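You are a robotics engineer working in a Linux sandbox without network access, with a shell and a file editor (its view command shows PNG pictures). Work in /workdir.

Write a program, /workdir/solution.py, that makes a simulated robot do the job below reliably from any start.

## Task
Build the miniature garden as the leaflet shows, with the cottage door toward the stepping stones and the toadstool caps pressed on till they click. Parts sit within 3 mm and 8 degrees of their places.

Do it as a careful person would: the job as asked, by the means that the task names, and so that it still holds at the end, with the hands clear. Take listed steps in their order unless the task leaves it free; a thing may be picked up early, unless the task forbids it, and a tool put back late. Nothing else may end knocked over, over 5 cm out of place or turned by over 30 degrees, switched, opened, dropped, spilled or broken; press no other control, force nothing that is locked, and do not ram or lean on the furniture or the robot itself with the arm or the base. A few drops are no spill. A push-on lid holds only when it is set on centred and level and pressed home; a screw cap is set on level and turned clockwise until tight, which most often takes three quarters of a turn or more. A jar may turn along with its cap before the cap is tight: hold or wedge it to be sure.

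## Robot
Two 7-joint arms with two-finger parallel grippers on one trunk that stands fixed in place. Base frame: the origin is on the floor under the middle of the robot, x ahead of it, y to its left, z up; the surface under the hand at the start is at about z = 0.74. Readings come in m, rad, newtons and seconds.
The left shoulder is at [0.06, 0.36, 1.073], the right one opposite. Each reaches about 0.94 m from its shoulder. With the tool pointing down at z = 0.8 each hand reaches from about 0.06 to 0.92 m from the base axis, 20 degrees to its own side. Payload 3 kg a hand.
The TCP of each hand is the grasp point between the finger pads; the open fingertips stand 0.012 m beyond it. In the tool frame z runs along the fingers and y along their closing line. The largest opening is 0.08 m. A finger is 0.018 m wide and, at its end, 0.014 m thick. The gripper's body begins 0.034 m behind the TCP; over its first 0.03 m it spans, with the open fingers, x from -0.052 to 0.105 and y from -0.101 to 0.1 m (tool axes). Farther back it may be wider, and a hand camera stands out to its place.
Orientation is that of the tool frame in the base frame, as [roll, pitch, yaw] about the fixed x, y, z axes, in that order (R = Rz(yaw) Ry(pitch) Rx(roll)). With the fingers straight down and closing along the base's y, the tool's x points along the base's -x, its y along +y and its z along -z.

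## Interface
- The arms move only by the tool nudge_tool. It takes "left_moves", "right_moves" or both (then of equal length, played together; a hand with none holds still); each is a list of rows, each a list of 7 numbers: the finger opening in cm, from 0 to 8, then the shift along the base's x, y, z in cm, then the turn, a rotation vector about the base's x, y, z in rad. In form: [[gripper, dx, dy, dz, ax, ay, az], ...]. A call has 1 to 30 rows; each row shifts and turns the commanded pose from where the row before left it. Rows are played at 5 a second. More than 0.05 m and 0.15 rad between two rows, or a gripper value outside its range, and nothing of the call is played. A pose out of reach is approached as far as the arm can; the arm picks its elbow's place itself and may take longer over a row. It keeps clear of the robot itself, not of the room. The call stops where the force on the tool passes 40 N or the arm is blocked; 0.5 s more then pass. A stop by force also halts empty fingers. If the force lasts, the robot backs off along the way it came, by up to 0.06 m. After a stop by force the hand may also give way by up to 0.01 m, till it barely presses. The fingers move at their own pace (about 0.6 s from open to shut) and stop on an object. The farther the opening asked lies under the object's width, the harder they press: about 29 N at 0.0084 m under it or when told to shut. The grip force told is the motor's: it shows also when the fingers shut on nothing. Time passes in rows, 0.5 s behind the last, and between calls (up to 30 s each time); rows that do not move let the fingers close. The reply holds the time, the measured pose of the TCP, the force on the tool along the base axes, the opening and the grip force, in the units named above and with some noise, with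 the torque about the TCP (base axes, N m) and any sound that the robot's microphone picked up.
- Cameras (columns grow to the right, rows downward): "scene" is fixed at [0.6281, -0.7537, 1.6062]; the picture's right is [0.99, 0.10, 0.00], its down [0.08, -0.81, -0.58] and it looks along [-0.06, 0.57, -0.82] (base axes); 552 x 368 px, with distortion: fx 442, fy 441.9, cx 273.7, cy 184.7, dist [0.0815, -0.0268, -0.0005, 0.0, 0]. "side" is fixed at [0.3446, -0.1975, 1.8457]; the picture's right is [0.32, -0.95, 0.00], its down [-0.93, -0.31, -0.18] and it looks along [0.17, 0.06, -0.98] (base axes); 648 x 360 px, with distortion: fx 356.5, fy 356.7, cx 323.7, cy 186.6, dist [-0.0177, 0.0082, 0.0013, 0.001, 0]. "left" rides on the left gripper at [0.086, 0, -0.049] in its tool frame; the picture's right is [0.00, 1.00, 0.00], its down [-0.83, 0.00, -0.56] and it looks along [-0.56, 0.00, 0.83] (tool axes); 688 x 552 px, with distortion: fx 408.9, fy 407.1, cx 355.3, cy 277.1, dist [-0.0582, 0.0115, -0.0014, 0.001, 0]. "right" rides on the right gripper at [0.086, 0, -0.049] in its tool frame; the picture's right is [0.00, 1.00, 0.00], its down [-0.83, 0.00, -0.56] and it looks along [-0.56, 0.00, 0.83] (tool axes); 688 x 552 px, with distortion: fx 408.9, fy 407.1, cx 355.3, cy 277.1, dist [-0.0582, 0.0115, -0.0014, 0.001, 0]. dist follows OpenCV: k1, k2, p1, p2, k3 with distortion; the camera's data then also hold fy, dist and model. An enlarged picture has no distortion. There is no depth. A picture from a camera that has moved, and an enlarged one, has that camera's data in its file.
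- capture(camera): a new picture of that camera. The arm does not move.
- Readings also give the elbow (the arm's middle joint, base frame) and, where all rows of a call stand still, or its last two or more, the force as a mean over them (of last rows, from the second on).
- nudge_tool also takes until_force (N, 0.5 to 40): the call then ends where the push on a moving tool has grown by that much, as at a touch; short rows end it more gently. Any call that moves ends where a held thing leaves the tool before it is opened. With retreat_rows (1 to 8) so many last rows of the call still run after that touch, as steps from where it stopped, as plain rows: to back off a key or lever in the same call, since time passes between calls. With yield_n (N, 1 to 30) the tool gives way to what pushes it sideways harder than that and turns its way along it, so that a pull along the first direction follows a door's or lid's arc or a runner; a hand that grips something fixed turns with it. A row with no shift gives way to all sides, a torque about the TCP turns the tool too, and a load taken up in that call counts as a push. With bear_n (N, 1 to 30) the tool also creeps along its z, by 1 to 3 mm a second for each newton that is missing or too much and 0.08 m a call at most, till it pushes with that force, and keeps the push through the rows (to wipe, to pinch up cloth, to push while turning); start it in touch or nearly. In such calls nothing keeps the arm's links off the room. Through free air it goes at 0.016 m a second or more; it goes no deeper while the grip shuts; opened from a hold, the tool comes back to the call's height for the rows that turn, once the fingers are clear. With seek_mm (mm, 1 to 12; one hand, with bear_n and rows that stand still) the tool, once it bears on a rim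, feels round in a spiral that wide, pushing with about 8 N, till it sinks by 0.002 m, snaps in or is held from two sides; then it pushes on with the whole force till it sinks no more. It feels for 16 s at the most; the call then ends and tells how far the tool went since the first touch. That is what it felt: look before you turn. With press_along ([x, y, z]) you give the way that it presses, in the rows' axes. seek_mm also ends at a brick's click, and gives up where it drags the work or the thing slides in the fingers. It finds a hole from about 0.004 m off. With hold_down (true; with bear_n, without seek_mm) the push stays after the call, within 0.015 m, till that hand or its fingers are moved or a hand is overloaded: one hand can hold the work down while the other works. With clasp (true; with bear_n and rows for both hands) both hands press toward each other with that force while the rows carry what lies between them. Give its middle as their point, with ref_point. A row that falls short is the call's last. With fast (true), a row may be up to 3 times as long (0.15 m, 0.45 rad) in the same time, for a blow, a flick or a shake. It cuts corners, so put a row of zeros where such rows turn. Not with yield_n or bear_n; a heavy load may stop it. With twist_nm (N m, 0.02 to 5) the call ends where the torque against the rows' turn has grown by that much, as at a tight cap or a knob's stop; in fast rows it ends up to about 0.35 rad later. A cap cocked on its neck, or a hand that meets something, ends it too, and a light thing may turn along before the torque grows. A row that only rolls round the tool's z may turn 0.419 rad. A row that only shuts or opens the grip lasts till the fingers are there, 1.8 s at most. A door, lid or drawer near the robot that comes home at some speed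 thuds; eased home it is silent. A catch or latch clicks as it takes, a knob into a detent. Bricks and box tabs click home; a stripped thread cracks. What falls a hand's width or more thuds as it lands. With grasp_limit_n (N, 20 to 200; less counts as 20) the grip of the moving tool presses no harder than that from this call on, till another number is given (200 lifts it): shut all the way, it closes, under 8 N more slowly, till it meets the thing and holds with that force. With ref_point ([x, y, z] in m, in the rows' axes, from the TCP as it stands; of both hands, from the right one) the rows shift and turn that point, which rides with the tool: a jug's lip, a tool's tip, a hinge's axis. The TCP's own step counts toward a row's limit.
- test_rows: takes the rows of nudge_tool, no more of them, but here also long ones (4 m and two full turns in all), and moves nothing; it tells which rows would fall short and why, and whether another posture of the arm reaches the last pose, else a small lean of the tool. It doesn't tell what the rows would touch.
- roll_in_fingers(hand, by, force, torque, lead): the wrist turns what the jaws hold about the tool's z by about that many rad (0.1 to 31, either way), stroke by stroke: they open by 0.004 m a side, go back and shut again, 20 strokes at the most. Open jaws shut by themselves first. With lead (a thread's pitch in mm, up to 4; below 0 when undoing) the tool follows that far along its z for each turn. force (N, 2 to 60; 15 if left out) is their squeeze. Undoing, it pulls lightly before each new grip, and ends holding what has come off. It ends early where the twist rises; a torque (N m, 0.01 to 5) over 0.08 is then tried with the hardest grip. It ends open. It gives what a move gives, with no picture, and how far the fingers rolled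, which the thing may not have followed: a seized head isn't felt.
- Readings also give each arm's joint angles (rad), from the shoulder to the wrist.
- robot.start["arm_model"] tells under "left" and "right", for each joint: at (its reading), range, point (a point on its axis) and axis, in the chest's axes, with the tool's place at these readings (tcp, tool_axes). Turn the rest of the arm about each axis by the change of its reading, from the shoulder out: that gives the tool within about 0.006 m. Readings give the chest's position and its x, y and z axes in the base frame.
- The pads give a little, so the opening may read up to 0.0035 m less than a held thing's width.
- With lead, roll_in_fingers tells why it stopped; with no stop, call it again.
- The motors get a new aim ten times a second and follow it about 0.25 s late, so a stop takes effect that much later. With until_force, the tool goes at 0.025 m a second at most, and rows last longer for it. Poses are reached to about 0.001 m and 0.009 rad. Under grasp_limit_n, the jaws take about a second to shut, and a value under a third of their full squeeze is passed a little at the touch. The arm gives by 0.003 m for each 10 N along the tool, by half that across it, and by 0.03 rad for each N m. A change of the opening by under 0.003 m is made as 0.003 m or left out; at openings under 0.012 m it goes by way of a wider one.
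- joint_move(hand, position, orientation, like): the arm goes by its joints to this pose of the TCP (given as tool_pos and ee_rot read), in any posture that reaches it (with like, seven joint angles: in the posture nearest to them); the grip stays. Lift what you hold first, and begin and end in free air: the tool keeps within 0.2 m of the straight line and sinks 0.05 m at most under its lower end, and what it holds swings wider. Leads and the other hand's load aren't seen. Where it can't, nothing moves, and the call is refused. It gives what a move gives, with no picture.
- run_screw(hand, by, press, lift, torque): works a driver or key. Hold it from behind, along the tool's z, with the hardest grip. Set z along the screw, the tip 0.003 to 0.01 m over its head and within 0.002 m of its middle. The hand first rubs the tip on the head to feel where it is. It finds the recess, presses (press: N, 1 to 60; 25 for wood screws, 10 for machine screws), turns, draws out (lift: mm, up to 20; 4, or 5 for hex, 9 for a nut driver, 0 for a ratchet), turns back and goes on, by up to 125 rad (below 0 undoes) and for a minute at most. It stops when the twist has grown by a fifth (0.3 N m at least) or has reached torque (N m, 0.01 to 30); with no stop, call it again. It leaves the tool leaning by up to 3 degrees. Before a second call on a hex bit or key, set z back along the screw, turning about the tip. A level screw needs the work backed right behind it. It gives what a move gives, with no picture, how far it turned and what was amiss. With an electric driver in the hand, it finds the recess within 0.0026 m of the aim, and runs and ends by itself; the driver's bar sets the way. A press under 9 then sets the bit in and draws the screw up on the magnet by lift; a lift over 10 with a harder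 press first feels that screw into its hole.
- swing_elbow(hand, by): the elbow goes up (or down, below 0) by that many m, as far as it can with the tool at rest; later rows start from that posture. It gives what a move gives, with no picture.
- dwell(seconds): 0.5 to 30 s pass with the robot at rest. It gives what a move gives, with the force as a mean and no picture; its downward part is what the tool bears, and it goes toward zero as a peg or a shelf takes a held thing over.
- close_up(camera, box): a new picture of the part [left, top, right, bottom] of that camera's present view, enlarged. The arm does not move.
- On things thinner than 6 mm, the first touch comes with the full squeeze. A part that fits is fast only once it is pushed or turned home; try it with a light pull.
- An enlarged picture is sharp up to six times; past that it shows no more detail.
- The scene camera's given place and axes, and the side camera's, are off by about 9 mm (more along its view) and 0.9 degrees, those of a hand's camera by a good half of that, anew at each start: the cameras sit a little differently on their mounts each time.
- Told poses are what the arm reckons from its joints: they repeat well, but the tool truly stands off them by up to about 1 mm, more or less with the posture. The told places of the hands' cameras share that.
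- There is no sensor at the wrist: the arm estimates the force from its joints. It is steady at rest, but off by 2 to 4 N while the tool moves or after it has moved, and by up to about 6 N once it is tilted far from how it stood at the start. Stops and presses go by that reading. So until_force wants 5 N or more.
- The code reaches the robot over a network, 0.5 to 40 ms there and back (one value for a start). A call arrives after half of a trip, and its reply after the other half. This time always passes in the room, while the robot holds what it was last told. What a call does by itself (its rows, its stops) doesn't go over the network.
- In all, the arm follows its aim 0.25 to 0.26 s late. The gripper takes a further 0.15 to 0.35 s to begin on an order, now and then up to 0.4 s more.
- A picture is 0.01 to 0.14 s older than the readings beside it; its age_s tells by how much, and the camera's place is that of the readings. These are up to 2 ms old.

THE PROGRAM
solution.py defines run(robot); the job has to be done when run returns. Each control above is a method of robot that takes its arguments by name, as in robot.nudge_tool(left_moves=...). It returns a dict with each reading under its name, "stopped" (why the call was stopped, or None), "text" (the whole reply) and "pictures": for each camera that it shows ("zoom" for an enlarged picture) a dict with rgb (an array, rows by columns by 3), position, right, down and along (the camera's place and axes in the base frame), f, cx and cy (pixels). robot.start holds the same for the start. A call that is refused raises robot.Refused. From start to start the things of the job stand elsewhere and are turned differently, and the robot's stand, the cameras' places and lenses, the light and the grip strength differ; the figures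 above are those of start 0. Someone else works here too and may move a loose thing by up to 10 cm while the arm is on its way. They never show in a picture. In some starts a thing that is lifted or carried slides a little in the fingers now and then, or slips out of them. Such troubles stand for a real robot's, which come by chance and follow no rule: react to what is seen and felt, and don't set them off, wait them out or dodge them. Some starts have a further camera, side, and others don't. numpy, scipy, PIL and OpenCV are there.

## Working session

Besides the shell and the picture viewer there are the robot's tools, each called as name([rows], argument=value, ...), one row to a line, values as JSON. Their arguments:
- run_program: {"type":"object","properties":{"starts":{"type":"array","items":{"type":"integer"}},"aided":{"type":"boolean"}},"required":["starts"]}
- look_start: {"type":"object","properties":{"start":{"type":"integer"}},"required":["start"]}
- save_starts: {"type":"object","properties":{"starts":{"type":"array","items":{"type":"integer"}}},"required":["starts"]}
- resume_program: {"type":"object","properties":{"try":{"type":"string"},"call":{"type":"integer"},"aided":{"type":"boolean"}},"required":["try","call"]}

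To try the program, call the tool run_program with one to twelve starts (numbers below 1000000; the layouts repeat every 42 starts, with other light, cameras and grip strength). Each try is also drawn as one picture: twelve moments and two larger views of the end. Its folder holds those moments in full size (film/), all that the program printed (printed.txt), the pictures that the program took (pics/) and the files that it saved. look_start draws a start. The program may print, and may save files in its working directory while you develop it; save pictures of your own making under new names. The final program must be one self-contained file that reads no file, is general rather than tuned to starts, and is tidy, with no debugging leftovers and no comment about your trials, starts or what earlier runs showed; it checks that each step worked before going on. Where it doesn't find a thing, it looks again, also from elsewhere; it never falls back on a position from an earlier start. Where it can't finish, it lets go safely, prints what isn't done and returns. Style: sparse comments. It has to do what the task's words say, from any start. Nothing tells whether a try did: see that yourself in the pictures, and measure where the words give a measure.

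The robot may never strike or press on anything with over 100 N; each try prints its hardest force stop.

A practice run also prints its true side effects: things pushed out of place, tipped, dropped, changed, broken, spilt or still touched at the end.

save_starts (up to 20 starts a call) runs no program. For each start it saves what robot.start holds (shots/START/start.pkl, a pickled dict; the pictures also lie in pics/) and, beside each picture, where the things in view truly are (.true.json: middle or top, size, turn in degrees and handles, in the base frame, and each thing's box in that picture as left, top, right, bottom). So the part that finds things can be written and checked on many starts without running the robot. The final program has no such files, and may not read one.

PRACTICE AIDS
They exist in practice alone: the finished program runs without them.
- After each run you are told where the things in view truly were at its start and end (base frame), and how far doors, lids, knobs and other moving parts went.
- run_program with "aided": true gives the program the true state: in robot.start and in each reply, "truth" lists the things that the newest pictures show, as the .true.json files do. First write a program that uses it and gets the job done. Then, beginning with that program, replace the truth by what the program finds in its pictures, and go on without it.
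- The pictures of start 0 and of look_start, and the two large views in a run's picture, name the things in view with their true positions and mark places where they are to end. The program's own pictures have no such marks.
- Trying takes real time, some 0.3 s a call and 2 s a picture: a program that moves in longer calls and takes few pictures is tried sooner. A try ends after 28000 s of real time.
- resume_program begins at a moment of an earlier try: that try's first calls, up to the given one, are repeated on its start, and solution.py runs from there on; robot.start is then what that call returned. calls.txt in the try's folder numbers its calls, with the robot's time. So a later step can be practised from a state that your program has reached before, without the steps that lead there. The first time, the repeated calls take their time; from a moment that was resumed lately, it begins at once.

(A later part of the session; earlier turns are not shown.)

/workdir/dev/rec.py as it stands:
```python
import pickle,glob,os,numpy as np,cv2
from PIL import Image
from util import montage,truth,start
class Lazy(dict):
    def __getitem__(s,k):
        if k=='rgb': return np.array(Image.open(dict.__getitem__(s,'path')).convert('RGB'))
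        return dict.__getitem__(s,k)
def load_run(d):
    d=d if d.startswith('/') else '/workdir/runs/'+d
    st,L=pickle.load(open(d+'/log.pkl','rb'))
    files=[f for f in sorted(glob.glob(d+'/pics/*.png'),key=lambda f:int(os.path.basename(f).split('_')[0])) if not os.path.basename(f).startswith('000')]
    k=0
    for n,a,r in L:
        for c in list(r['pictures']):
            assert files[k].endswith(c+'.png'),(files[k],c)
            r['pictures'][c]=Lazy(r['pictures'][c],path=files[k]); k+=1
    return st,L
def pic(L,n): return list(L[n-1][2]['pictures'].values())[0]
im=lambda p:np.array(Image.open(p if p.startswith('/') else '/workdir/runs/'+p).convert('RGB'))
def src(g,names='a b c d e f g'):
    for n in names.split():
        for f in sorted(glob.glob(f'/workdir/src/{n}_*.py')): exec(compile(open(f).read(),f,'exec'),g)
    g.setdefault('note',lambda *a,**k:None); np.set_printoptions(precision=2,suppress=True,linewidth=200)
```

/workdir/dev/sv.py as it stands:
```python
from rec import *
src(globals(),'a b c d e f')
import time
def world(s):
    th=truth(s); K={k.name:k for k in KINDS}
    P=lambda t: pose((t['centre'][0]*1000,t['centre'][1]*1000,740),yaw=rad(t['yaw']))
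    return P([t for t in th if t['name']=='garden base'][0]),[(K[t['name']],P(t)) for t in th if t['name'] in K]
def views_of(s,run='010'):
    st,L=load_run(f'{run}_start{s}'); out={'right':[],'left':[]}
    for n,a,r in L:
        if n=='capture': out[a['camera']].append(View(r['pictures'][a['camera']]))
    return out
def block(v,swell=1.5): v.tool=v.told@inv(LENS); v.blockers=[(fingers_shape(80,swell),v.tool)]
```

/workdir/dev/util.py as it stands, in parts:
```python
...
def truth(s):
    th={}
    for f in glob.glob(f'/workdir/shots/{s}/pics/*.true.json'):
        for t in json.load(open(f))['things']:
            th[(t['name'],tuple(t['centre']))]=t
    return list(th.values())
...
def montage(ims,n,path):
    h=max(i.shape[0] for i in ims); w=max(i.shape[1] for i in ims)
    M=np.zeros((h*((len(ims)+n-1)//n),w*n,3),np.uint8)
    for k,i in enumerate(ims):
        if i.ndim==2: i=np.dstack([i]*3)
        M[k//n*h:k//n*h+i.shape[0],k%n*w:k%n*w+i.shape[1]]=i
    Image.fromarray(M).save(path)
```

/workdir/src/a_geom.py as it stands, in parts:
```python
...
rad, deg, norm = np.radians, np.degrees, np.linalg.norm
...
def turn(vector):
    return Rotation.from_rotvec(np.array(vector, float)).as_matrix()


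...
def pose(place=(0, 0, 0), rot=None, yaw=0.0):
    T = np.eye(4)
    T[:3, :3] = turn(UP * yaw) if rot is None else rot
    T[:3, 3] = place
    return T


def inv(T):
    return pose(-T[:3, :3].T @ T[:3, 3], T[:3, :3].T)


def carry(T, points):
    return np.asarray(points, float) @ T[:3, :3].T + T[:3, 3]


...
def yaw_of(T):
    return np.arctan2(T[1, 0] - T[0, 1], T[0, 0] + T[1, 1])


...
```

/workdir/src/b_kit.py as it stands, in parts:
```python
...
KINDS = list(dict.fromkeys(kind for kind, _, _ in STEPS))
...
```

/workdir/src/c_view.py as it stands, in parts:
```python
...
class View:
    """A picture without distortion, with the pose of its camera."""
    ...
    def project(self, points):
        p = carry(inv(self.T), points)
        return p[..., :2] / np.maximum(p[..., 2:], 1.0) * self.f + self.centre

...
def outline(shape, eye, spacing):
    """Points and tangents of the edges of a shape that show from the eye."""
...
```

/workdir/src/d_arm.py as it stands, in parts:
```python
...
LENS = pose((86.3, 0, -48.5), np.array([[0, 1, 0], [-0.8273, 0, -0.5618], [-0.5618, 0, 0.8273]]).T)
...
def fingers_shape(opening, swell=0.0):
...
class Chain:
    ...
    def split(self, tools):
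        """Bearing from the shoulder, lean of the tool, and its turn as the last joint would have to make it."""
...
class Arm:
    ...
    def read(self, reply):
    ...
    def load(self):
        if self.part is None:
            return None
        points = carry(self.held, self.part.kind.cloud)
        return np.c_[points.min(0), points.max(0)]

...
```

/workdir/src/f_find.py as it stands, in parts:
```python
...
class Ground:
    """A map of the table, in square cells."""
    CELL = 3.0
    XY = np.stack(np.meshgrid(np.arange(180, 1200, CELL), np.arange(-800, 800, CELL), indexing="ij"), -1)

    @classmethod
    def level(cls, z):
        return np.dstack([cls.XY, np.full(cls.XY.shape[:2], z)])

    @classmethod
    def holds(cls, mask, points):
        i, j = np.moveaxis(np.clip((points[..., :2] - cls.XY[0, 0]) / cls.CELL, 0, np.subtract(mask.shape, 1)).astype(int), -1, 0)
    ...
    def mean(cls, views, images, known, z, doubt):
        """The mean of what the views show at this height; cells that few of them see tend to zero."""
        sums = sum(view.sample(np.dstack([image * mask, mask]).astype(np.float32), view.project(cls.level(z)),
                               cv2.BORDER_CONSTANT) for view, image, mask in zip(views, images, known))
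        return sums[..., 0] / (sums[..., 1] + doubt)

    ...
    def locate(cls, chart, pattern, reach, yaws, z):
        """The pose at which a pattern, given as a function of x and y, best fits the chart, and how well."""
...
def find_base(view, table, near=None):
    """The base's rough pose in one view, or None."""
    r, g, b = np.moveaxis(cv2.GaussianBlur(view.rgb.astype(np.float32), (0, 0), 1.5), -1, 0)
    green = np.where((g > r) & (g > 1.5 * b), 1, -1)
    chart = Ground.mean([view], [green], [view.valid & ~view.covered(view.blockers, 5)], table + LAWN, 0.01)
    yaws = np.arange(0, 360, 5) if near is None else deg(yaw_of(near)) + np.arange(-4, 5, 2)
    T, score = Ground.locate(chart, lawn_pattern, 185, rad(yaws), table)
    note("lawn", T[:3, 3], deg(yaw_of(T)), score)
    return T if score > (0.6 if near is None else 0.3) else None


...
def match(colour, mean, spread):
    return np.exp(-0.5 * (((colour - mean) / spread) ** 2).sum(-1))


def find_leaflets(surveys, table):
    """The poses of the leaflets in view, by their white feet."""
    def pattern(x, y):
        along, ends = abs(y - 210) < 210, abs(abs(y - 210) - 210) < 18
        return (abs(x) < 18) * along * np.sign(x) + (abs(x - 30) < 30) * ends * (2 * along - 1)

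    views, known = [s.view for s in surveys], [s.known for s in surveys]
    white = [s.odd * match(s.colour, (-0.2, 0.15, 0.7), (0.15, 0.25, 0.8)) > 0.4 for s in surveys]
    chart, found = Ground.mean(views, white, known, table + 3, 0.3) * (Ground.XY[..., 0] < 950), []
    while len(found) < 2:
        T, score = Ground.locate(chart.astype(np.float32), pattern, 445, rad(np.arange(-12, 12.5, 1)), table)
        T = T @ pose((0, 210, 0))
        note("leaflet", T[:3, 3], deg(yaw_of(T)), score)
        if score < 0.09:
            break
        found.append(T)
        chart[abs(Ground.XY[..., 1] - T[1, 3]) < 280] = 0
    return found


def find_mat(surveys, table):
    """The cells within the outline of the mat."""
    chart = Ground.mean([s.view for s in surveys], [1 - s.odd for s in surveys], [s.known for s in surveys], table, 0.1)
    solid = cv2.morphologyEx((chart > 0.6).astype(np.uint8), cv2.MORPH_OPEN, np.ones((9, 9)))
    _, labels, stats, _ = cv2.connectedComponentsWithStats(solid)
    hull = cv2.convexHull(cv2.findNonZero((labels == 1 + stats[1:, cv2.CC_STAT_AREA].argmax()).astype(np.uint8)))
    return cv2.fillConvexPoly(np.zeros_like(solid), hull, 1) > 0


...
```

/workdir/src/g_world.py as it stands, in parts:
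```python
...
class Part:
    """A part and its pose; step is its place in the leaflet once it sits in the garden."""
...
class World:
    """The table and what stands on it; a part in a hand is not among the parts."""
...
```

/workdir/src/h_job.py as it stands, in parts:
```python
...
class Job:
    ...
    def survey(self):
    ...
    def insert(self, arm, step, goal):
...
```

View /tmp/m.png

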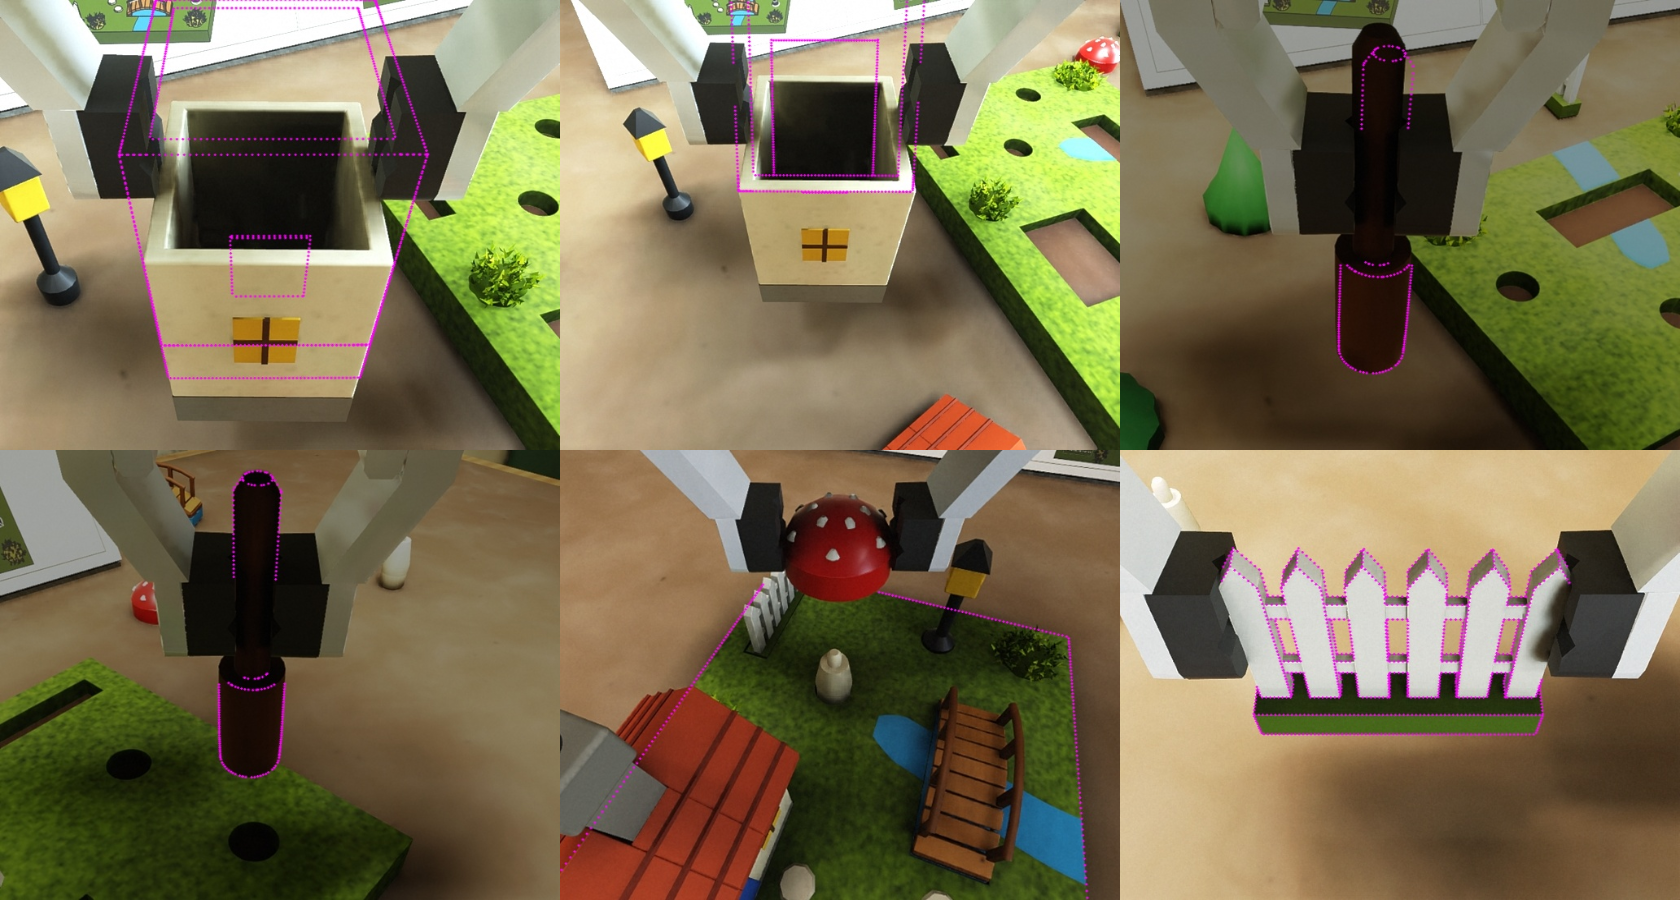

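```bash
cd /workdir/dev; sed -n '/^87 hover/,$p' ../runs/012_start15/notes.txt | grep "held\|down" | head -12 | cut -c1-120; cat > /tmp/a.py <<'E'
import sys; sys.path.insert(0,'/workdir/dev')
from sv import *
st,L=load_run('012_start15')
ims=[]
for n,m in ((28,pose((3.16,-3.04,-19.04),turn(np.array([-9.32,-5.95,-9.])/1000))),(81,pose((3.16,-3.04,-19.04),turn(np.array([-9.32,-5.95,-9.])/1000)))):
    v=View(pic(L,n),m); T=v.told@inv(LENS); sh=fingers_shape(L[n-1][2]['left_opening']*1000)
    P=carry(T,outline(sh,carry(inv(T),v.eye),1)[0]); im_=np.clip((v.rgb/255.)**0.6*255,0,255).astype(np.uint8)
    for q in v.project(P): cv2.circle(im_,(int(q[0]),int(q[1])),1,(255,0,255),-1)
    ims.append(im_[::-1,::-1])
montage(ims,2,'/tmp/m.png')
print([ (n+1,a.get('camera')) for n,(c,a,r) in enumerate(L[:38]) if c=='capture'])
E
python3 /tmp/a.py
```

```text
88 down [ 0.79 -0.25 12.66] [1.5 1.2 0.3] 
91 held [ 0.85 -0.02 -0.32] [0.06 0.77 0.  ] tilt 7.09 0.93
93 down [ 0.36  0.17 12.79] [ 3.  -1.1  0.2] 
96 held [ 1.5   0.11 -0.29] [-0.13  1.67  0.01] tilt 5.17 0.92
98 down [-0.21 -0.7  12.6 ] [2.1 1.3 0.8] 
101 held [ 0.44 -0.17 -0.21] [ 0.17  0.52 -0.01] tilt 4.64 0.93
103 down [ 0.47 -0.21 12.81] [2.9 2.3 1.6] 
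106 held [ 1.04  0.04 -0.25] [-0.04  1.15  0.02] tilt 3.44 0.93
108 down [ 0.23 -0.57 12.94] [ 1.4  0.9 -1.3] 
111 held [ 0.97  0.07 -0.26] [-0.09  1.16  0.03] tilt 2.4 0.93
113 down [ 0.26  0.41 12.35] [2.5 2.1 1. ] 
115 held [ 0.74  0.02 -0.24] [-0.02  0.92  0.  ] tilt 1.91 0.93Traceback (most recent call last):
  File "/tmp/a.py", line 6, in <module>
    v=View(pic(L,n),m); T=v.told@inv(LENS); sh=fingers_shape(L[n-1][2]['left_opening']*1000)
                                                             ~~~~~~~~~^^^^^^^^^^^^^^^^
KeyError: 'left_opening'
```

```bash
cd /workdir/dev; sed -i "s/L\[n-1\]\[2\]\['left_opening'\]\*1000/(80 if n==28 else 7.2)/" /tmp/a.py; python3 /tmp/a.py; python3 -c "
from rec import *
st,L=load_run('012_start15'); print(L[80][2]['text']); print(list(L[80][2]))"
```

```text
[(3, 'right'), (5, 'right'), (7, 'right'), (9, 'right'), (11, 'right'), (13, 'right'), (15, 'right'), (17, 'right'), (19, 'right'), (22, 'left'), (24, 'left'), (26, 'left'), (28, 'left'), (30, 'left'), (32, 'left'), (34, 'left'), (36, 'left'), (38, 'left')]
1.80 times; it has an f, cx and cy of its own
['stopped', 'text', '1.80 times; it has an f, cx and cy of its own', 'truth', 'pictures']
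```

View /tmp/m.png

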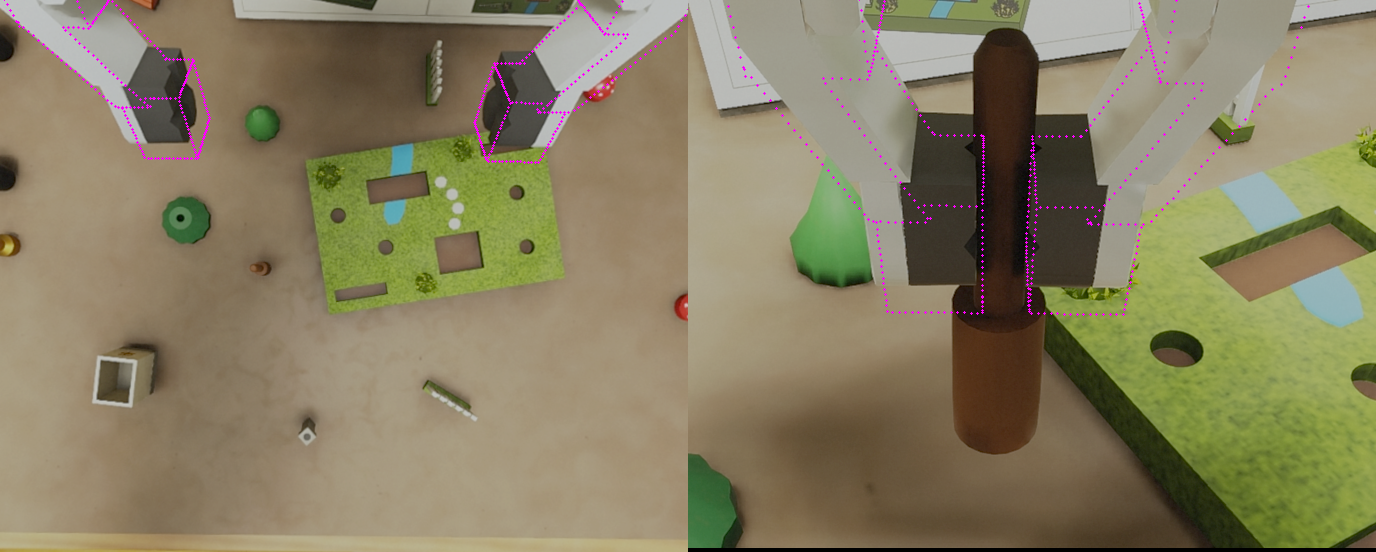

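```bash
cd /workdir && python3 - <<'E'
p='src/f_find.py'; s=open(p).read()
s=s.replace('''    r, g, b = np.moveaxis(cv2.GaussianBlur(view.rgb.astype(np.float32), (0, 0), 1.5), -1, 0)
    green = np.where((g > r) & (g > 1.5 * b), 1, -1)
''','''    green = np.where(np.log(cv2.GaussianBlur(view.rgb.astype(np.float32), (0, 0), 1.5) + 8) @ (-0.5, 1.35, -0.85) > 0.45, 1, -1)
''')
a=s.index('def find_leaflets'); b=s.index('def find_mat')
s=s[:a]+'''def find_leaflets(surveys, table):
    """The poses of the garden's leaflet and of one to its left, by their white feet."""
    def pattern(length):
        def weights(x, y):
            along, ends = (y > 0) & (y < length), (abs(y) < 18) | (abs(y - 420) < 18) & (length == 420)
            return (abs(x) < 18) * along * np.sign(x) + (abs(x - 30) < 30) * ends * (2 * along - 1)
        return weights

    white = [s.odd * match(s.colour, (-0.2, 0.15, 0.7), (0.15, 0.25, 0.8)) > 0.4 for s in surveys]
    chart = Ground.mean([s.view for s in surveys], white, [s.known for s in surveys], table + 3, 0.3)
    x, y = np.moveaxis(Ground.XY, -1, 0)
    window, found = (x < 980) & (y < 400), []
    for length in (420, 150):
        T, score = Ground.locate(np.float32(chart * window), pattern(length), length + 25, rad(np.arange(-12, 13)), table)
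        note("leaflet", T[:3, 3], deg(yaw_of(T)), score)
        if score < 0.2:
            break
        found.append(T @ pose((0, 210, 0)))
        window = (abs(x - T[0, 3] - 10) < 100) & (y > T[1, 3] + 520)
    return found


'''+s[b:]
s=s.replace("np.arange(-800, 800, CELL)","np.arange(-800, 880, CELL)")
open(p,'w').write(s)
E
cd dev; cat > replay.py <<'E'
# offline replay of a recorded survey
from rec import *
src(globals(),'a b c d e f g h')
import sys,time
def load_world(run):
    d=pickle.load(open(f'/workdir/runs/{run}/world.pkl','rb')); w=World(); K={k.name:k for k in KINDS}
    w.__dict__.update(d); w.parts=[Part(K[n],T) for n,T,s in d['parts']]
    if w.mat.shape!=Ground.XY.shape[:2]: w.mat=np.pad(w.mat,((0,0),(0,Ground.XY.shape[1]-w.mat.shape[1])))
    return w
def job_of(run):
    st,L=load_run(run)
    class R: start=st
    j=Job(R); j.world=load_world(run)
    for a in j.arms: a.aim=a.tool=a.rest
    return j
def resurvey(run,verbose=False):
    st,L=load_run(run); V={'right':[],'left':[]}
    for n,a,r in L:
        if n=='capture' and len(V[a['camera']])<9: V[a['camera']].append(r['pictures'][a['camera']])
        if len(V['left'])==9: break
    class R: start=st
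    j=Job(R)
    def mk(arm,p):
        v=View(p); v.tool=v.told@inv(LENS); v.blockers=[(fingers_shape(80,5),v.tool)]; return v
    j.overlook=lambda arm,*a: [mk(arm,V[arm.side].pop(0)) for _ in range(4)]
    j.watch=lambda arm,*a: [mk(arm,V[arm.side].pop(0))] if V[arm.side] else []
    j.survey(); return j
if __name__=='__main__':
    for run in sys.argv[1:]:
        def note(*w,**k):
            if w[0] in('calibrated','leaflet'): print(*[round(float(x),2) if isinstance(x,(float,np.floating)) else x for x in w],end=' | ')
        t=time.time(); j=resurvey(run); w=j.world; s=int(run.split('start')[1])
        miss=[(t_['name'],t_['centre'][:2]) for t_ in truth(s) if any(t_['name']==k.name for k in KINDS) and not any(p.kind.name==t_['name'] and norm(p.T[:2,3]-np.array(t_['centre'][:2])*1000)<4 for p in w.parts)]
        print('\n  =>',run,len(w.parts),miss,len(w.clutter),round(time.time()-t))
        pickle.dump({**vars(w),"parts":[(p.kind.name,p.T,p.step) for p in w.parts]},open(f'/workdir/runs/{run}/world.pkl','wb'))
E
(python3 replay.py 012_start15 012_start5 012_start7 > /tmp/o1 2>&1 & python3 replay.py 012_start14 012_start12 012_start18 > /tmp/o2 2>&1; wait; cat /tmp/o1 /tmp/o2)
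```

```text
leaflet [ 816. -185.  740.] 0.0 0.32 | leaflet [ 180. -800.  740.] -12.0 0.0 | calibrated right 7 [593.58  19.42 740.05] 99.54 [-0.92 -2.92 -3.67] [2.4  5.71 4.84] 0.97 | leaflet [ 807. -179.  740.] -1.0 0.32 | leaflet [816. 688. 740.] -3.0 0.23 | calibrated left 4 [594.99  20.99 740.03] 99.46 [  3.16  -3.04 -19.04] [-9.32 -5.94 -8.99] 0.99 | leaflet [ 810. -179.  740.] -1.0 0.38 | leaflet [816. 697. 740.] 0.0 0.24 | 
  => 012_start15 13 [('chimney', [0.363, 0.155])] 7784 59
leaflet [ 855. -293.  740.] 0.0 0.35 | leaflet [ 180. -800.  740.] -12.0 0.0 | calibrated right 7 [655.67 -79.98 739.26] -89.93 [-5.9   3.27 -8.26] [-9.69 18.17  4.25] 0.89 | leaflet [ 864. -293.  740.] 0.0 0.36 | leaflet [861. 592. 740.] 0.0 0.33 | calibrated left 7 [654.48 -79.15 740.63] -89.9 [3.52 2.81 8.55] [-2.45  7.74 -2.57] 0.92 | leaflet [ 867. -287.  740.] 0.0 0.4 | leaflet [864. 598. 740.] 0.0 0.36 | 
  => 012_start5 14 [] 8481 52
leaflet [ 768. -209.  740.] -4.0 0.32 | leaflet [ 180. -800.  740.] -12.0 0.0 | calibrated right 7 [558.66 -55.17 740.14] 155.1 [-4.23 -6.49  5.17] [-7.99 12.07  5.67] 0.98 | leaflet [ 768. -212.  740.] -3.0 0.33 | leaflet [858. 643. 740.] 0.0 0.3 | calibrated left 7 [557.96 -55.24 740.85] 155.02 [-0.79  3.23  1.72] [-5.87  7.91 -3.47] 0.98 | leaflet [ 768. -206.  740.] -4.0 0.38 | leaflet [861. 646. 740.] 0.0 0.24 | 
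  => 012_start7 14 [('cottage', [0.938, 0.273])] 8078 62
leaflet [ 816. -203.  740.] 3.0 0.32 | leaflet [ 180. -800.  740.] -12.0 0.0 | calibrated right 7 [605.55  21.02 740.37] -89.93 [ 0.04  0.37 -2.52] [-6.27  1.47 -6.63] 0.98 | leaflet [ 819. -197.  740.] 3.0 0.36 | leaflet [816. 694. 740.] 0.0 0.23 | calibrated left 7 [604.04  20.47 740.32] -89.92 [-3.33 -1.27 -4.75] [0.96 4.14 3.  ] 0.98 | leaflet [ 819. -200.  740.] 3.0 0.37 | leaflet [816. 700. 740.] -1.0 0.24 | 
  => 012_start14 13 [('cottage', [0.395, 0.066])] 8169 61
leaflet [ 915. -209.  740.] 2.0 0.22 | leaflet [ 180. -800.  740.] -12.0 0.0 | calibrated right 7 [673.24  10.14 739.69] -171.3 [ 1.2  -0.53 15.48] [-5.74 -3.4  -4.72] 0.97 | leaflet [ 915. -188.  740.] 3.0 0.36 | leaflet [915. 742. 740.] 0.0 0.14 | calibrated left 7 [673.76  10.68 740.66] -171.35 [-0.88 -2.23  0.5 ] [-5.28 -2.92  5.7 ] 0.97 | leaflet [ 915. -200.  740.] 3.0 0.37 | leaflet [915. 697. 740.] 0.0 0.24 | 
  => 012_start12 14 [('cottage', [0.936, 0.355])] 7592 59
leaflet [ 867. -290.  740.] 0.0 0.31 | leaflet [ 180. -800.  740.] -12.0 0.0 | calibrated right 8 [ 542.55 -127.69  740.16] -95.29 [-1.63  1.13 -5.29] [ 7.38 -2.7  -5.16] 0.98 | leaflet [ 864. -290.  740.] 0.0 0.34 | leaflet [861. 595. 740.] -1.0 0.31 | calibrated left 7 [ 542.5  -126.83  740.53] -95.33 [3.94 3.05 1.89] [-6.74 -0.06 -5.72] 0.96 | leaflet [ 867. -287.  740.] 0.0 0.39 | leaflet [867. 601. 740.] -1.0 0.33 | 
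  => 012_start18 14 [] 9882 55
```

```bash
cd /workdir; ls; wc -l src/*.py dev/*.py; cat src/a_geom.py src/b_kit.py
```

```text
dev
pics
runs
shots
solution.py
src
start0
   139 src/a_geom.py
   168 src/b_kit.py
   234 src/c_view.py
   236 src/d_arm.py
   113 src/e_plan.py
   218 src/f_find.py
   147 src/g_world.py
   389 src/h_job.py
    46 dev/ba0.py
    12 dev/build.py
    27 dev/feas.py
    32 dev/lib0.py
    35 dev/meas.py
   211 dev/old_job.py
    82 dev/parts0.py
    23 dev/rec.py
    35 dev/replay.py
    70 dev/shim.py
    13 dev/sv.py
    12 dev/t1.py
    14 dev/t_cal.py
    28 dev/t_col.py
    22 dev/t_det.py
    20 dev/t_det2.py
    31 dev/util.py
    11 dev/x_survey.py
  2368 total
"""Builds the miniature garden. All lengths are in mm; poses are 4 x 4 matrices in the robot's base frame."""
import itertools

import cv2
import numpy as np
from scipy.ndimage import binary_erosion, binary_opening, label, maximum_filter1d
from scipy.spatial import ConvexHull, cKDTree
from scipy.spatial.transform import Rotation

rad, deg, norm = np.radians, np.degrees, np.linalg.norm
UP = np.array([0.0, 0.0, 1.0])


# ---------------------------------------------------------------- geometry

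def turn(vector):
    return Rotation.from_rotvec(np.array(vector, float)).as_matrix()


def turn_of(matrix):
    return Rotation.from_matrix(matrix[:3, :3]).as_rotvec()


def pose(place=(0, 0, 0), rot=None, yaw=0.0):
    T = np.eye(4)
    T[:3, :3] = turn(UP * yaw) if rot is None else rot
    T[:3, 3] = place
    return T


def inv(T):
    return pose(-T[:3, :3].T @ T[:3, 3], T[:3, :3].T)


def carry(T, points):
    return np.asarray(points, float) @ T[:3, :3].T + T[:3, 3]


def shifted(T, by):
    return pose(T[:3, 3] + by, T[:3, :3])


def twisted(T, twist, about):
    R = turn(twist[3:])
    return pose(about + R @ (T[:3, 3] - about) + twist[:3], R @ T[:3, :3])


def yaw_of(T):
    return np.arctan2(T[1, 0] - T[0, 1], T[0, 0] + T[1, 1])


def tilt_of(T):
    return np.arccos(np.clip(T[2, 2], -1, 1))


def wrap(angle, period=2 * np.pi):
    return (angle + period / 2) % period - period / 2


def unit(v):
    return v / np.maximum(norm(v, axis=-1, keepdims=True), 1e-12)


class Solid:
    """A convex body of one material."""

    def __init__(self, points, material):
        self.points, self.material = np.array(points, float), material
        hull = ConvexHull(self.points)
        eq = hull.equations
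        self.planes = eq[np.unique(eq.round(4), axis=0, return_index=True)[1]]
        a, k = np.nonzero(hull.neighbors > np.arange(len(eq))[:, None])
        b = hull.neighbors[a, k]
        ends = np.c_[hull.simplices[a, (k + 1) % 3], hull.simplices[a, (k + 2) % 3]]
        bent = (eq[a, :3] * eq[b, :3]).sum(1) < 0.99999
        self.ends, self.sides = ends[bent], np.stack([eq[a[bent]], eq[b[bent]]], 1)


class Shape:
    """A rigid thing made of convex solids."""

    def __init__(self, solids):
        self.solids = solids
        self.points = np.vstack([s.points for s in solids])
        self.low, self.high = self.points.min(0), self.points.max(0)
        self.middle = (self.low + self.high) / 2
        self.radius = norm(self.points - self.middle, axis=1).max()
        self.planes = np.vstack([s.planes for s in solids])
        self.first = np.cumsum([0] + [len(s.planes) for s in solids[:-1]])
        offsets = np.cumsum([0] + [len(s.points) for s in solids[:-1]])
        self.ends = np.vstack([s.ends + o for s, o in zip(solids, offsets)])
        self.sides = np.vstack([s.sides for s in solids])
        self.materials = np.array([s.material for s in solids])

    def cast(self, origin, rays):
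        """Depth, solid and normal where unit rays first meet the shape."""
        depth, solid, normal = np.full(len(rays), np.inf), np.full(len(rays), -1), np.zeros((len(rays), 3))
        near = np.nonzero(norm(np.cross(rays, self.middle - origin), axis=1) < self.radius)[0]
        if len(near):
            slope = rays[near] @ self.planes[:, :3].T
            t = -(self.planes[:, :3] @ origin + self.planes[:, 3]) / np.where(abs(slope) < 1e-9, 1e-9, slope)
            entry = np.where(slope < -1e-9, t, -np.inf)
            enter = np.maximum.reduceat(entry, self.first, axis=1)
            leave = np.minimum.reduceat(np.where(slope < -1e-9, np.inf, t), self.first, axis=1)
            enter[(enter > leave) | (enter < 0)] = np.inf
            depth[near] = enter.min(1)
            met = np.isfinite(depth[near])
            solid[near[met]] = enter[met].argmin(1)
            normal[near[met]] = self.planes[(entry[met] == depth[near[met], None]).argmax(1), :3]
        return depth, solid, normal

    def distance(self, points):
        """A lower bound of the points' distances from the shape, negative inside."""
        return np.maximum.reduceat(points @ self.planes[:, :3].T + self.planes[:, 3], self.first, axis=1).min(1)


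def box(xs, ys, zs, material):
    return Solid(list(itertools.product(xs, ys, zs)), material)


def pm(half, middle=0.0):
    return middle - half, middle + half


def ring(r, z, n=32, phase=0.0):
    a = phase + np.arange(n) * 2 * np.pi / n
    return np.c_[r * np.cos(a), r * np.sin(a), np.full(n, z)]


def lathe(profile, material, n=32, phase=0.0):
    return Solid(np.vstack([ring(r, z, n, phase) for r, z in profile]), material)


def square(profile, material):
    return lathe([(w / np.sqrt(2), z) for w, z in profile], material, 4, np.pi / 4)


def prism(outline, span, axis, material):
    return Solid([np.insert(np.array(p, float), axis, s) for p in outline for s in span], material)


# ---------------------------------------------------------------- the kit

LAWN, FLOOR = 17.0, 10.0
HOLES = [(-94, 45), (-92, -15), (58, 22), (104, -20)]
SLOTS = [(-20, 40, 49, 41), (35, -40, 67, 27), (-88, -66, 57, 13), (92, 66, 57, 13)]
STONES = [(-20, 8), (-26, -8), (-22, -24), (-12, -39)]
BUSHES = [(22, 68, 12), (-41, -69, 12), (108, -64, 15)]


def scalloped(profile, material):
    rings = [(ring(out, z, 12), ring(dent, z, 12, np.pi / 12), z) for out, dent, z in profile]
    return [Solid([p for out, dent, z in rings for p in (out[k], dent[k], dent[k - 1], (0, 0, z))], material)
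            for k in range(12)]


def cottage_solids():
    arch = [(-10 + 7 * np.cos(a), 31.3 + 4.5 * np.sin(a)) for a in np.linspace(0, np.pi, 7)]
    solids = [box(pm(24), pm(20), (1, 12), "grey"), box(pm(23), pm(19), (0, 1), "grey"),
              prism([(-17, 12), (-3, 12)] + arch, (-20.6, -20), 1, "door"),
              box(pm(6, 11), (-20.5, -20), (26, 38.5), "yellow")]
    for s in (-1, 1):
        solids += [box(pm(23.95), (s * 19.95, s * 16.4), (12, 51.7), "cream"),
                   box((s * 23.95, s * 20.4), pm(19.95), (12, 51.7), "cream"),
                   box((s * 24, s * 24.5), pm(6), (26, 38.5), "yellow")]
    return solids


def roof_solids():
    gable = [(-25, 7.1), (25, 7.1), (-25, 11), (25, 11), (0, 30.9)]
    solids = [box(pm(20), pm(16), (0, 7.1), "tile")]
    for s in (-1, 1):
        solids += [prism(gable, (s * 5.75, s * 26.95), 0, "tile"),
                   prism([(s * 25, 7.1), (s * 25, 11), (s * 5.75, 7.1), (s * 5.75, 26.3)], pm(5.75), 0, "tile")]
    return solids


def bridge_solids():
    def rail(x):
        return 33.5 - 6.5 * (x / 27) ** 2

    def deck(x):
        return 20.4 - 9.4 * (x / 33) ** 2

    planks, rails = np.linspace(-33, 33, 10), np.linspace(-28.3, 28.3, 7)
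    solids = [box(pm(33), pm(13), (1, 7.5), "blue"), box(pm(32), pm(12), (0, 1), "blue")]
    solids += [prism([(x, deck(x) - d) for x in ends for d in (0, 2.6)], pm(13), 1, "plank")
               for ends in zip(planks, planks[1:])]
    for y in pm(11.5):
        solids += [box(pm(1.45, x), pm(1.45, y), (deck(x) - 1, rail(x)), "rail") for x in (-26, -9, 9, 26)]
        solids += [Solid([(x, y + u, rail(x) + v) for x in ends for u, v, _ in ring(1.55, 0, 10)], "rail")
                   for ends in zip(rails, rails[1:])]
    return solids


def fence_solids():
    solids = [box(pm(28), pm(6), (1, 7.5), "grass"), box(pm(27), pm(5), (0, 1), "grass")]
    solids += [prism([(x - 3, 7.5), (x + 3, 7.5), (x - 3, 33.5), (x + 3, 33.5), (x, 37.4)], pm(1.9), 1, "white")
               for x in (np.arange(6) - 2.5) * 9.6]
    return solids + [box(pm(24), pm(0.9), pm(1.5, z), "white") for z in (15, 28)]


class Kind:
    """A kind of part.

    period: the turn after which it looks the same (0: round); keyed: whether its turn matters in the garden.
    grips: (directions of the closing line in degrees, width, heights of the pads, shifts across, penalty).
    entry: how far it sinks from first touch to its seat.
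    """

    def __init__(self, name, solids, period, keyed, entry, grips):
        self.name, self.shape, self.keyed, self.entry, self.grips = name, Shape(solids), keyed, entry, grips
        self.period = rad(period)
        self.cloud = skin(self.shape, 4.0)
        self.span = norm(self.shape.points[:, :2], axis=1).max()

    def edges(self, eye):
        return outline(self.shape, eye, 0.8)

    def bounds(self, margin):
        return np.c_[self.shape.low - margin, self.shape.high + margin]

    def play(self, T, slack):
        """How far a loose part at T may be off in each of its six freedoms, if it is slack mm off along the table."""
        swing = min(slack / self.span, 0.15)
        if tilt_of(T) < 0.01:
            return slack, slack, 0.3, 1e-4, 1e-4, swing if self.period else 1e-4
        return slack, slack, 0.7, 0.03, 0.03, swing

    def turns(self):
        """The turns about its axis with which it may be set in."""
        return np.arange(0, 6.28, self.period if self.keyed else rad(10))

    def rests(self):
        """The poses other than upright in which it can lie on a level floor, its middle over the origin."""
        cells = np.mgrid[tuple(slice(a + 0.7, b, 1.5) for a, b in zip(self.shape.low, self.shape.high))].reshape(3, -1).T
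        weight, found = cells[self.shape.distance(cells) < 0].mean(0), {}
        planes = Solid(self.shape.points, "").planes
        for plane in sorted(planes, key=lambda p: -p[:3] @ weight - p[3]):
            foot = weight - plane[:3] * (plane[:3] @ weight + plane[3])
            side = np.arctan2(plane[1], plane[0]) % self.period if self.keyed and abs(plane[2]) < 0.95 else 0
            key = round(np.arccos(-plane[2]) / 0.5), round(side / 0.8) % max(round(self.period / 0.8), 1)
            if key[0] and key not in found and (planes[:, :3] @ foot + planes[:, 3]).max() < 0.05:
                R = Rotation.align_vectors([-UP], [plane[:3]])[0].as_matrix()
                found[key] = pose((*(-R @ self.shape.middle)[:2], -plane[3]), R)
        return list(found.values())


def skin(shape, spacing):
    """Points spread over the convex hull of a shape."""
    points = [shape.points[ConvexHull(shape.points).vertices]]
    for a, b, c in shape.points[ConvexHull(shape.points).simplices]:
        n = int(max(norm(b - a), norm(c - a), norm(c - b)) / spacing * 2) + 1
        u, v = np.nonzero(np.add.outer(np.arange(n + 1), np.arange(n + 1)) <= n)
        points.append(a + np.outer(u, b - a) / n + np.outer(v, c - a) / n)
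    points = np.vstack(points)
    return points[np.unique((points / spacing).round(), axis=0, return_index=True)[1]]


ANY, SQUARE, ACROSS, ALONG = range(0, 360, 10), range(0, 360, 90), (90, 270), (0, 180)
TRUNK = Kind("fir trunk", [lathe([(7, 0), (8, 1), (8, 8), (7.5, 30)], "bark"),
                           lathe([(4, 30), (4, 66), (2.5, 68)], "bark")],
             0, False, 7.5, [(ANY, 8, (46,), (0,), 0)])
COTTAGE = Kind("cottage", cottage_solids(), 360, True, 7.5,
               [(ACROSS, 40, (41,), (0,), 0), (ALONG, 48, (43,), (0,), 0.3)])
TIER = Kind("lower fir tier", scalloped([(26.9, 25.1, 0), (26.9, 25.1, 8.8), (12, 12, 23.8)], "darkfir")
            + [lathe([(4.5, 23), (4.5, 23.82)], "black")],
            30, False, 38, [(range(15, 360, 30), 52, (10.5, 12, 13.5), (0,), 0)])
ROOF = Kind("cottage roof", roof_solids(), 180, True, 7,
            [(ALONG, 54, (18,), (0,), 0), (ACROSS, 50, (11.5, 14), (0,), 3)])
TOP = Kind("fir top", scalloped([(19.65, 18.5, 0), (19.65, 18.6, 8.3), (10.4, 10.2, 20)], "fir")
           + [lathe([(10.4, 20), (0.1, 41.8)], "fir", 24)],
           30, False, 14, [(range(15, 360, 30), 38, (10.5, 12, 13.5), (0,), 0)])
CHIMNEY = Kind("chimney", [square([(8.6, 0), (10.6, 1), (10.6, 29.1)], "grey"),
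                           square([(14, 29.1), (14, 37.7)], "stone"), lathe([(3.8, 37), (3.8, 37.8)], "black")],
               90, True, 16, [(SQUARE, 14, (33,), (0,), 0)])
LAMP = Kind("lamp post", [lathe([(7, 0), (8, 1), (8, 9), (3, 14)], "black"), lathe([(3, 14), (3, 44.5)], "black"),
                          square([(12.6, 44.5), (12.6, 58)], "yellow"), square([(14.9, 58), (2.8, 66)], "black")],
            90, True, 7.5, [(SQUARE, 13, (47,), (0,), 0)])
BRIDGE = Kind("footbridge", bridge_solids(), 180, True, 7.5, [(ACROSS, 26, (26.5,), (0,), 0)])
FENCE = Kind("picket fence", fence_solids(), 180, True, 7.5,
             [(ACROSS, 4, (26,), (0, -10, 10, -19, 19), 0), (ALONG, 54, (25,), (0,), 2)])
STEM = Kind("toadstool stem", [lathe([(7, 0), (8, 1), (8, 9)], "cream"), lathe([(8, 9), (8.5, 14.3), (6, 28)], "cream"),
                               lathe([(3, 28), (3, 33), (1.8, 34.8)], "cream")],
            0, False, 7.5, [(ANY, 17, (18.5, 21), (0,), 0)])
CAP = Kind("toadstool cap", [lathe([(16, 0), (16, 8.8), (14.2, 12), (11.1, 15.3), (6, 17.6), (0.5, 18.5)], "red")],
           0, False, 7, [(ANY, 32, (10.5, 12, 13.5), (0,), 0)])

# The leaflet's order: kind, seat in the base's frame, and the earlier step that it rests on.
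STEPS = [(TRUNK, (-94, 45, FLOOR), None), (COTTAGE, (-20, 40, FLOOR), None),
         (TIER, (-94, 45, 40), 0), (ROOF, (-20, 40, 55), 1),
         (TOP, (-94, 45, 64), 0), (CHIMNEY, (-20, 40, 70), 3),
         (LAMP, (104, -20, FLOOR), None), (BRIDGE, (35, -40, FLOOR), None),
         (FENCE, (-88, -66, FLOOR), None), (FENCE, (92, 66, FLOOR), None),
         (STEM, (-92, -15, FLOOR), None), (STEM, (58, 22, FLOOR), None),
         (CAP, (-92, -15, 38), 10), (CAP, (58, 22, 38), 11)]
KINDS = list(dict.fromkeys(kind for kind, _, _ in STEPS))

SLAB = Shape([box(pm(130), pm(85), (0, LAWN), "grass")])
SHRUBS = Shape([Solid(np.vstack([ring(r + 1, LAWN, 10), ring(r, LAWN + 7, 10), ring(r / 2, LAWN + 11, 10)]) + (x, y, 0),
                      "grass") for x, y, r in BUSHES])
BASE_CLOUD = np.vstack([ring(r * k, LAWN + h, 10) + (x, y, 0) for x, y, r in BUSHES for k, h in ((1, 1), (0.5, 6))])

# The leaflet's frame: on the table under the middle of its front edge, x pointing behind it.
BOARD = Shape([prism([(0, 5), (4, 2.5), (148.5, 262.2), (152.5, 259.7)], pm(210), 1, "white")])
STAND = Shape([box((2, 200), pm(210), (0, 4), "white"), prism([(4, 4), (200, 4), (120, 205)], pm(8), 1, "white")])
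LEAFLET_CLOUD = np.vstack([skin(Shape([s]), 8.0) for s in BOARD.solids + STAND.solids])
```

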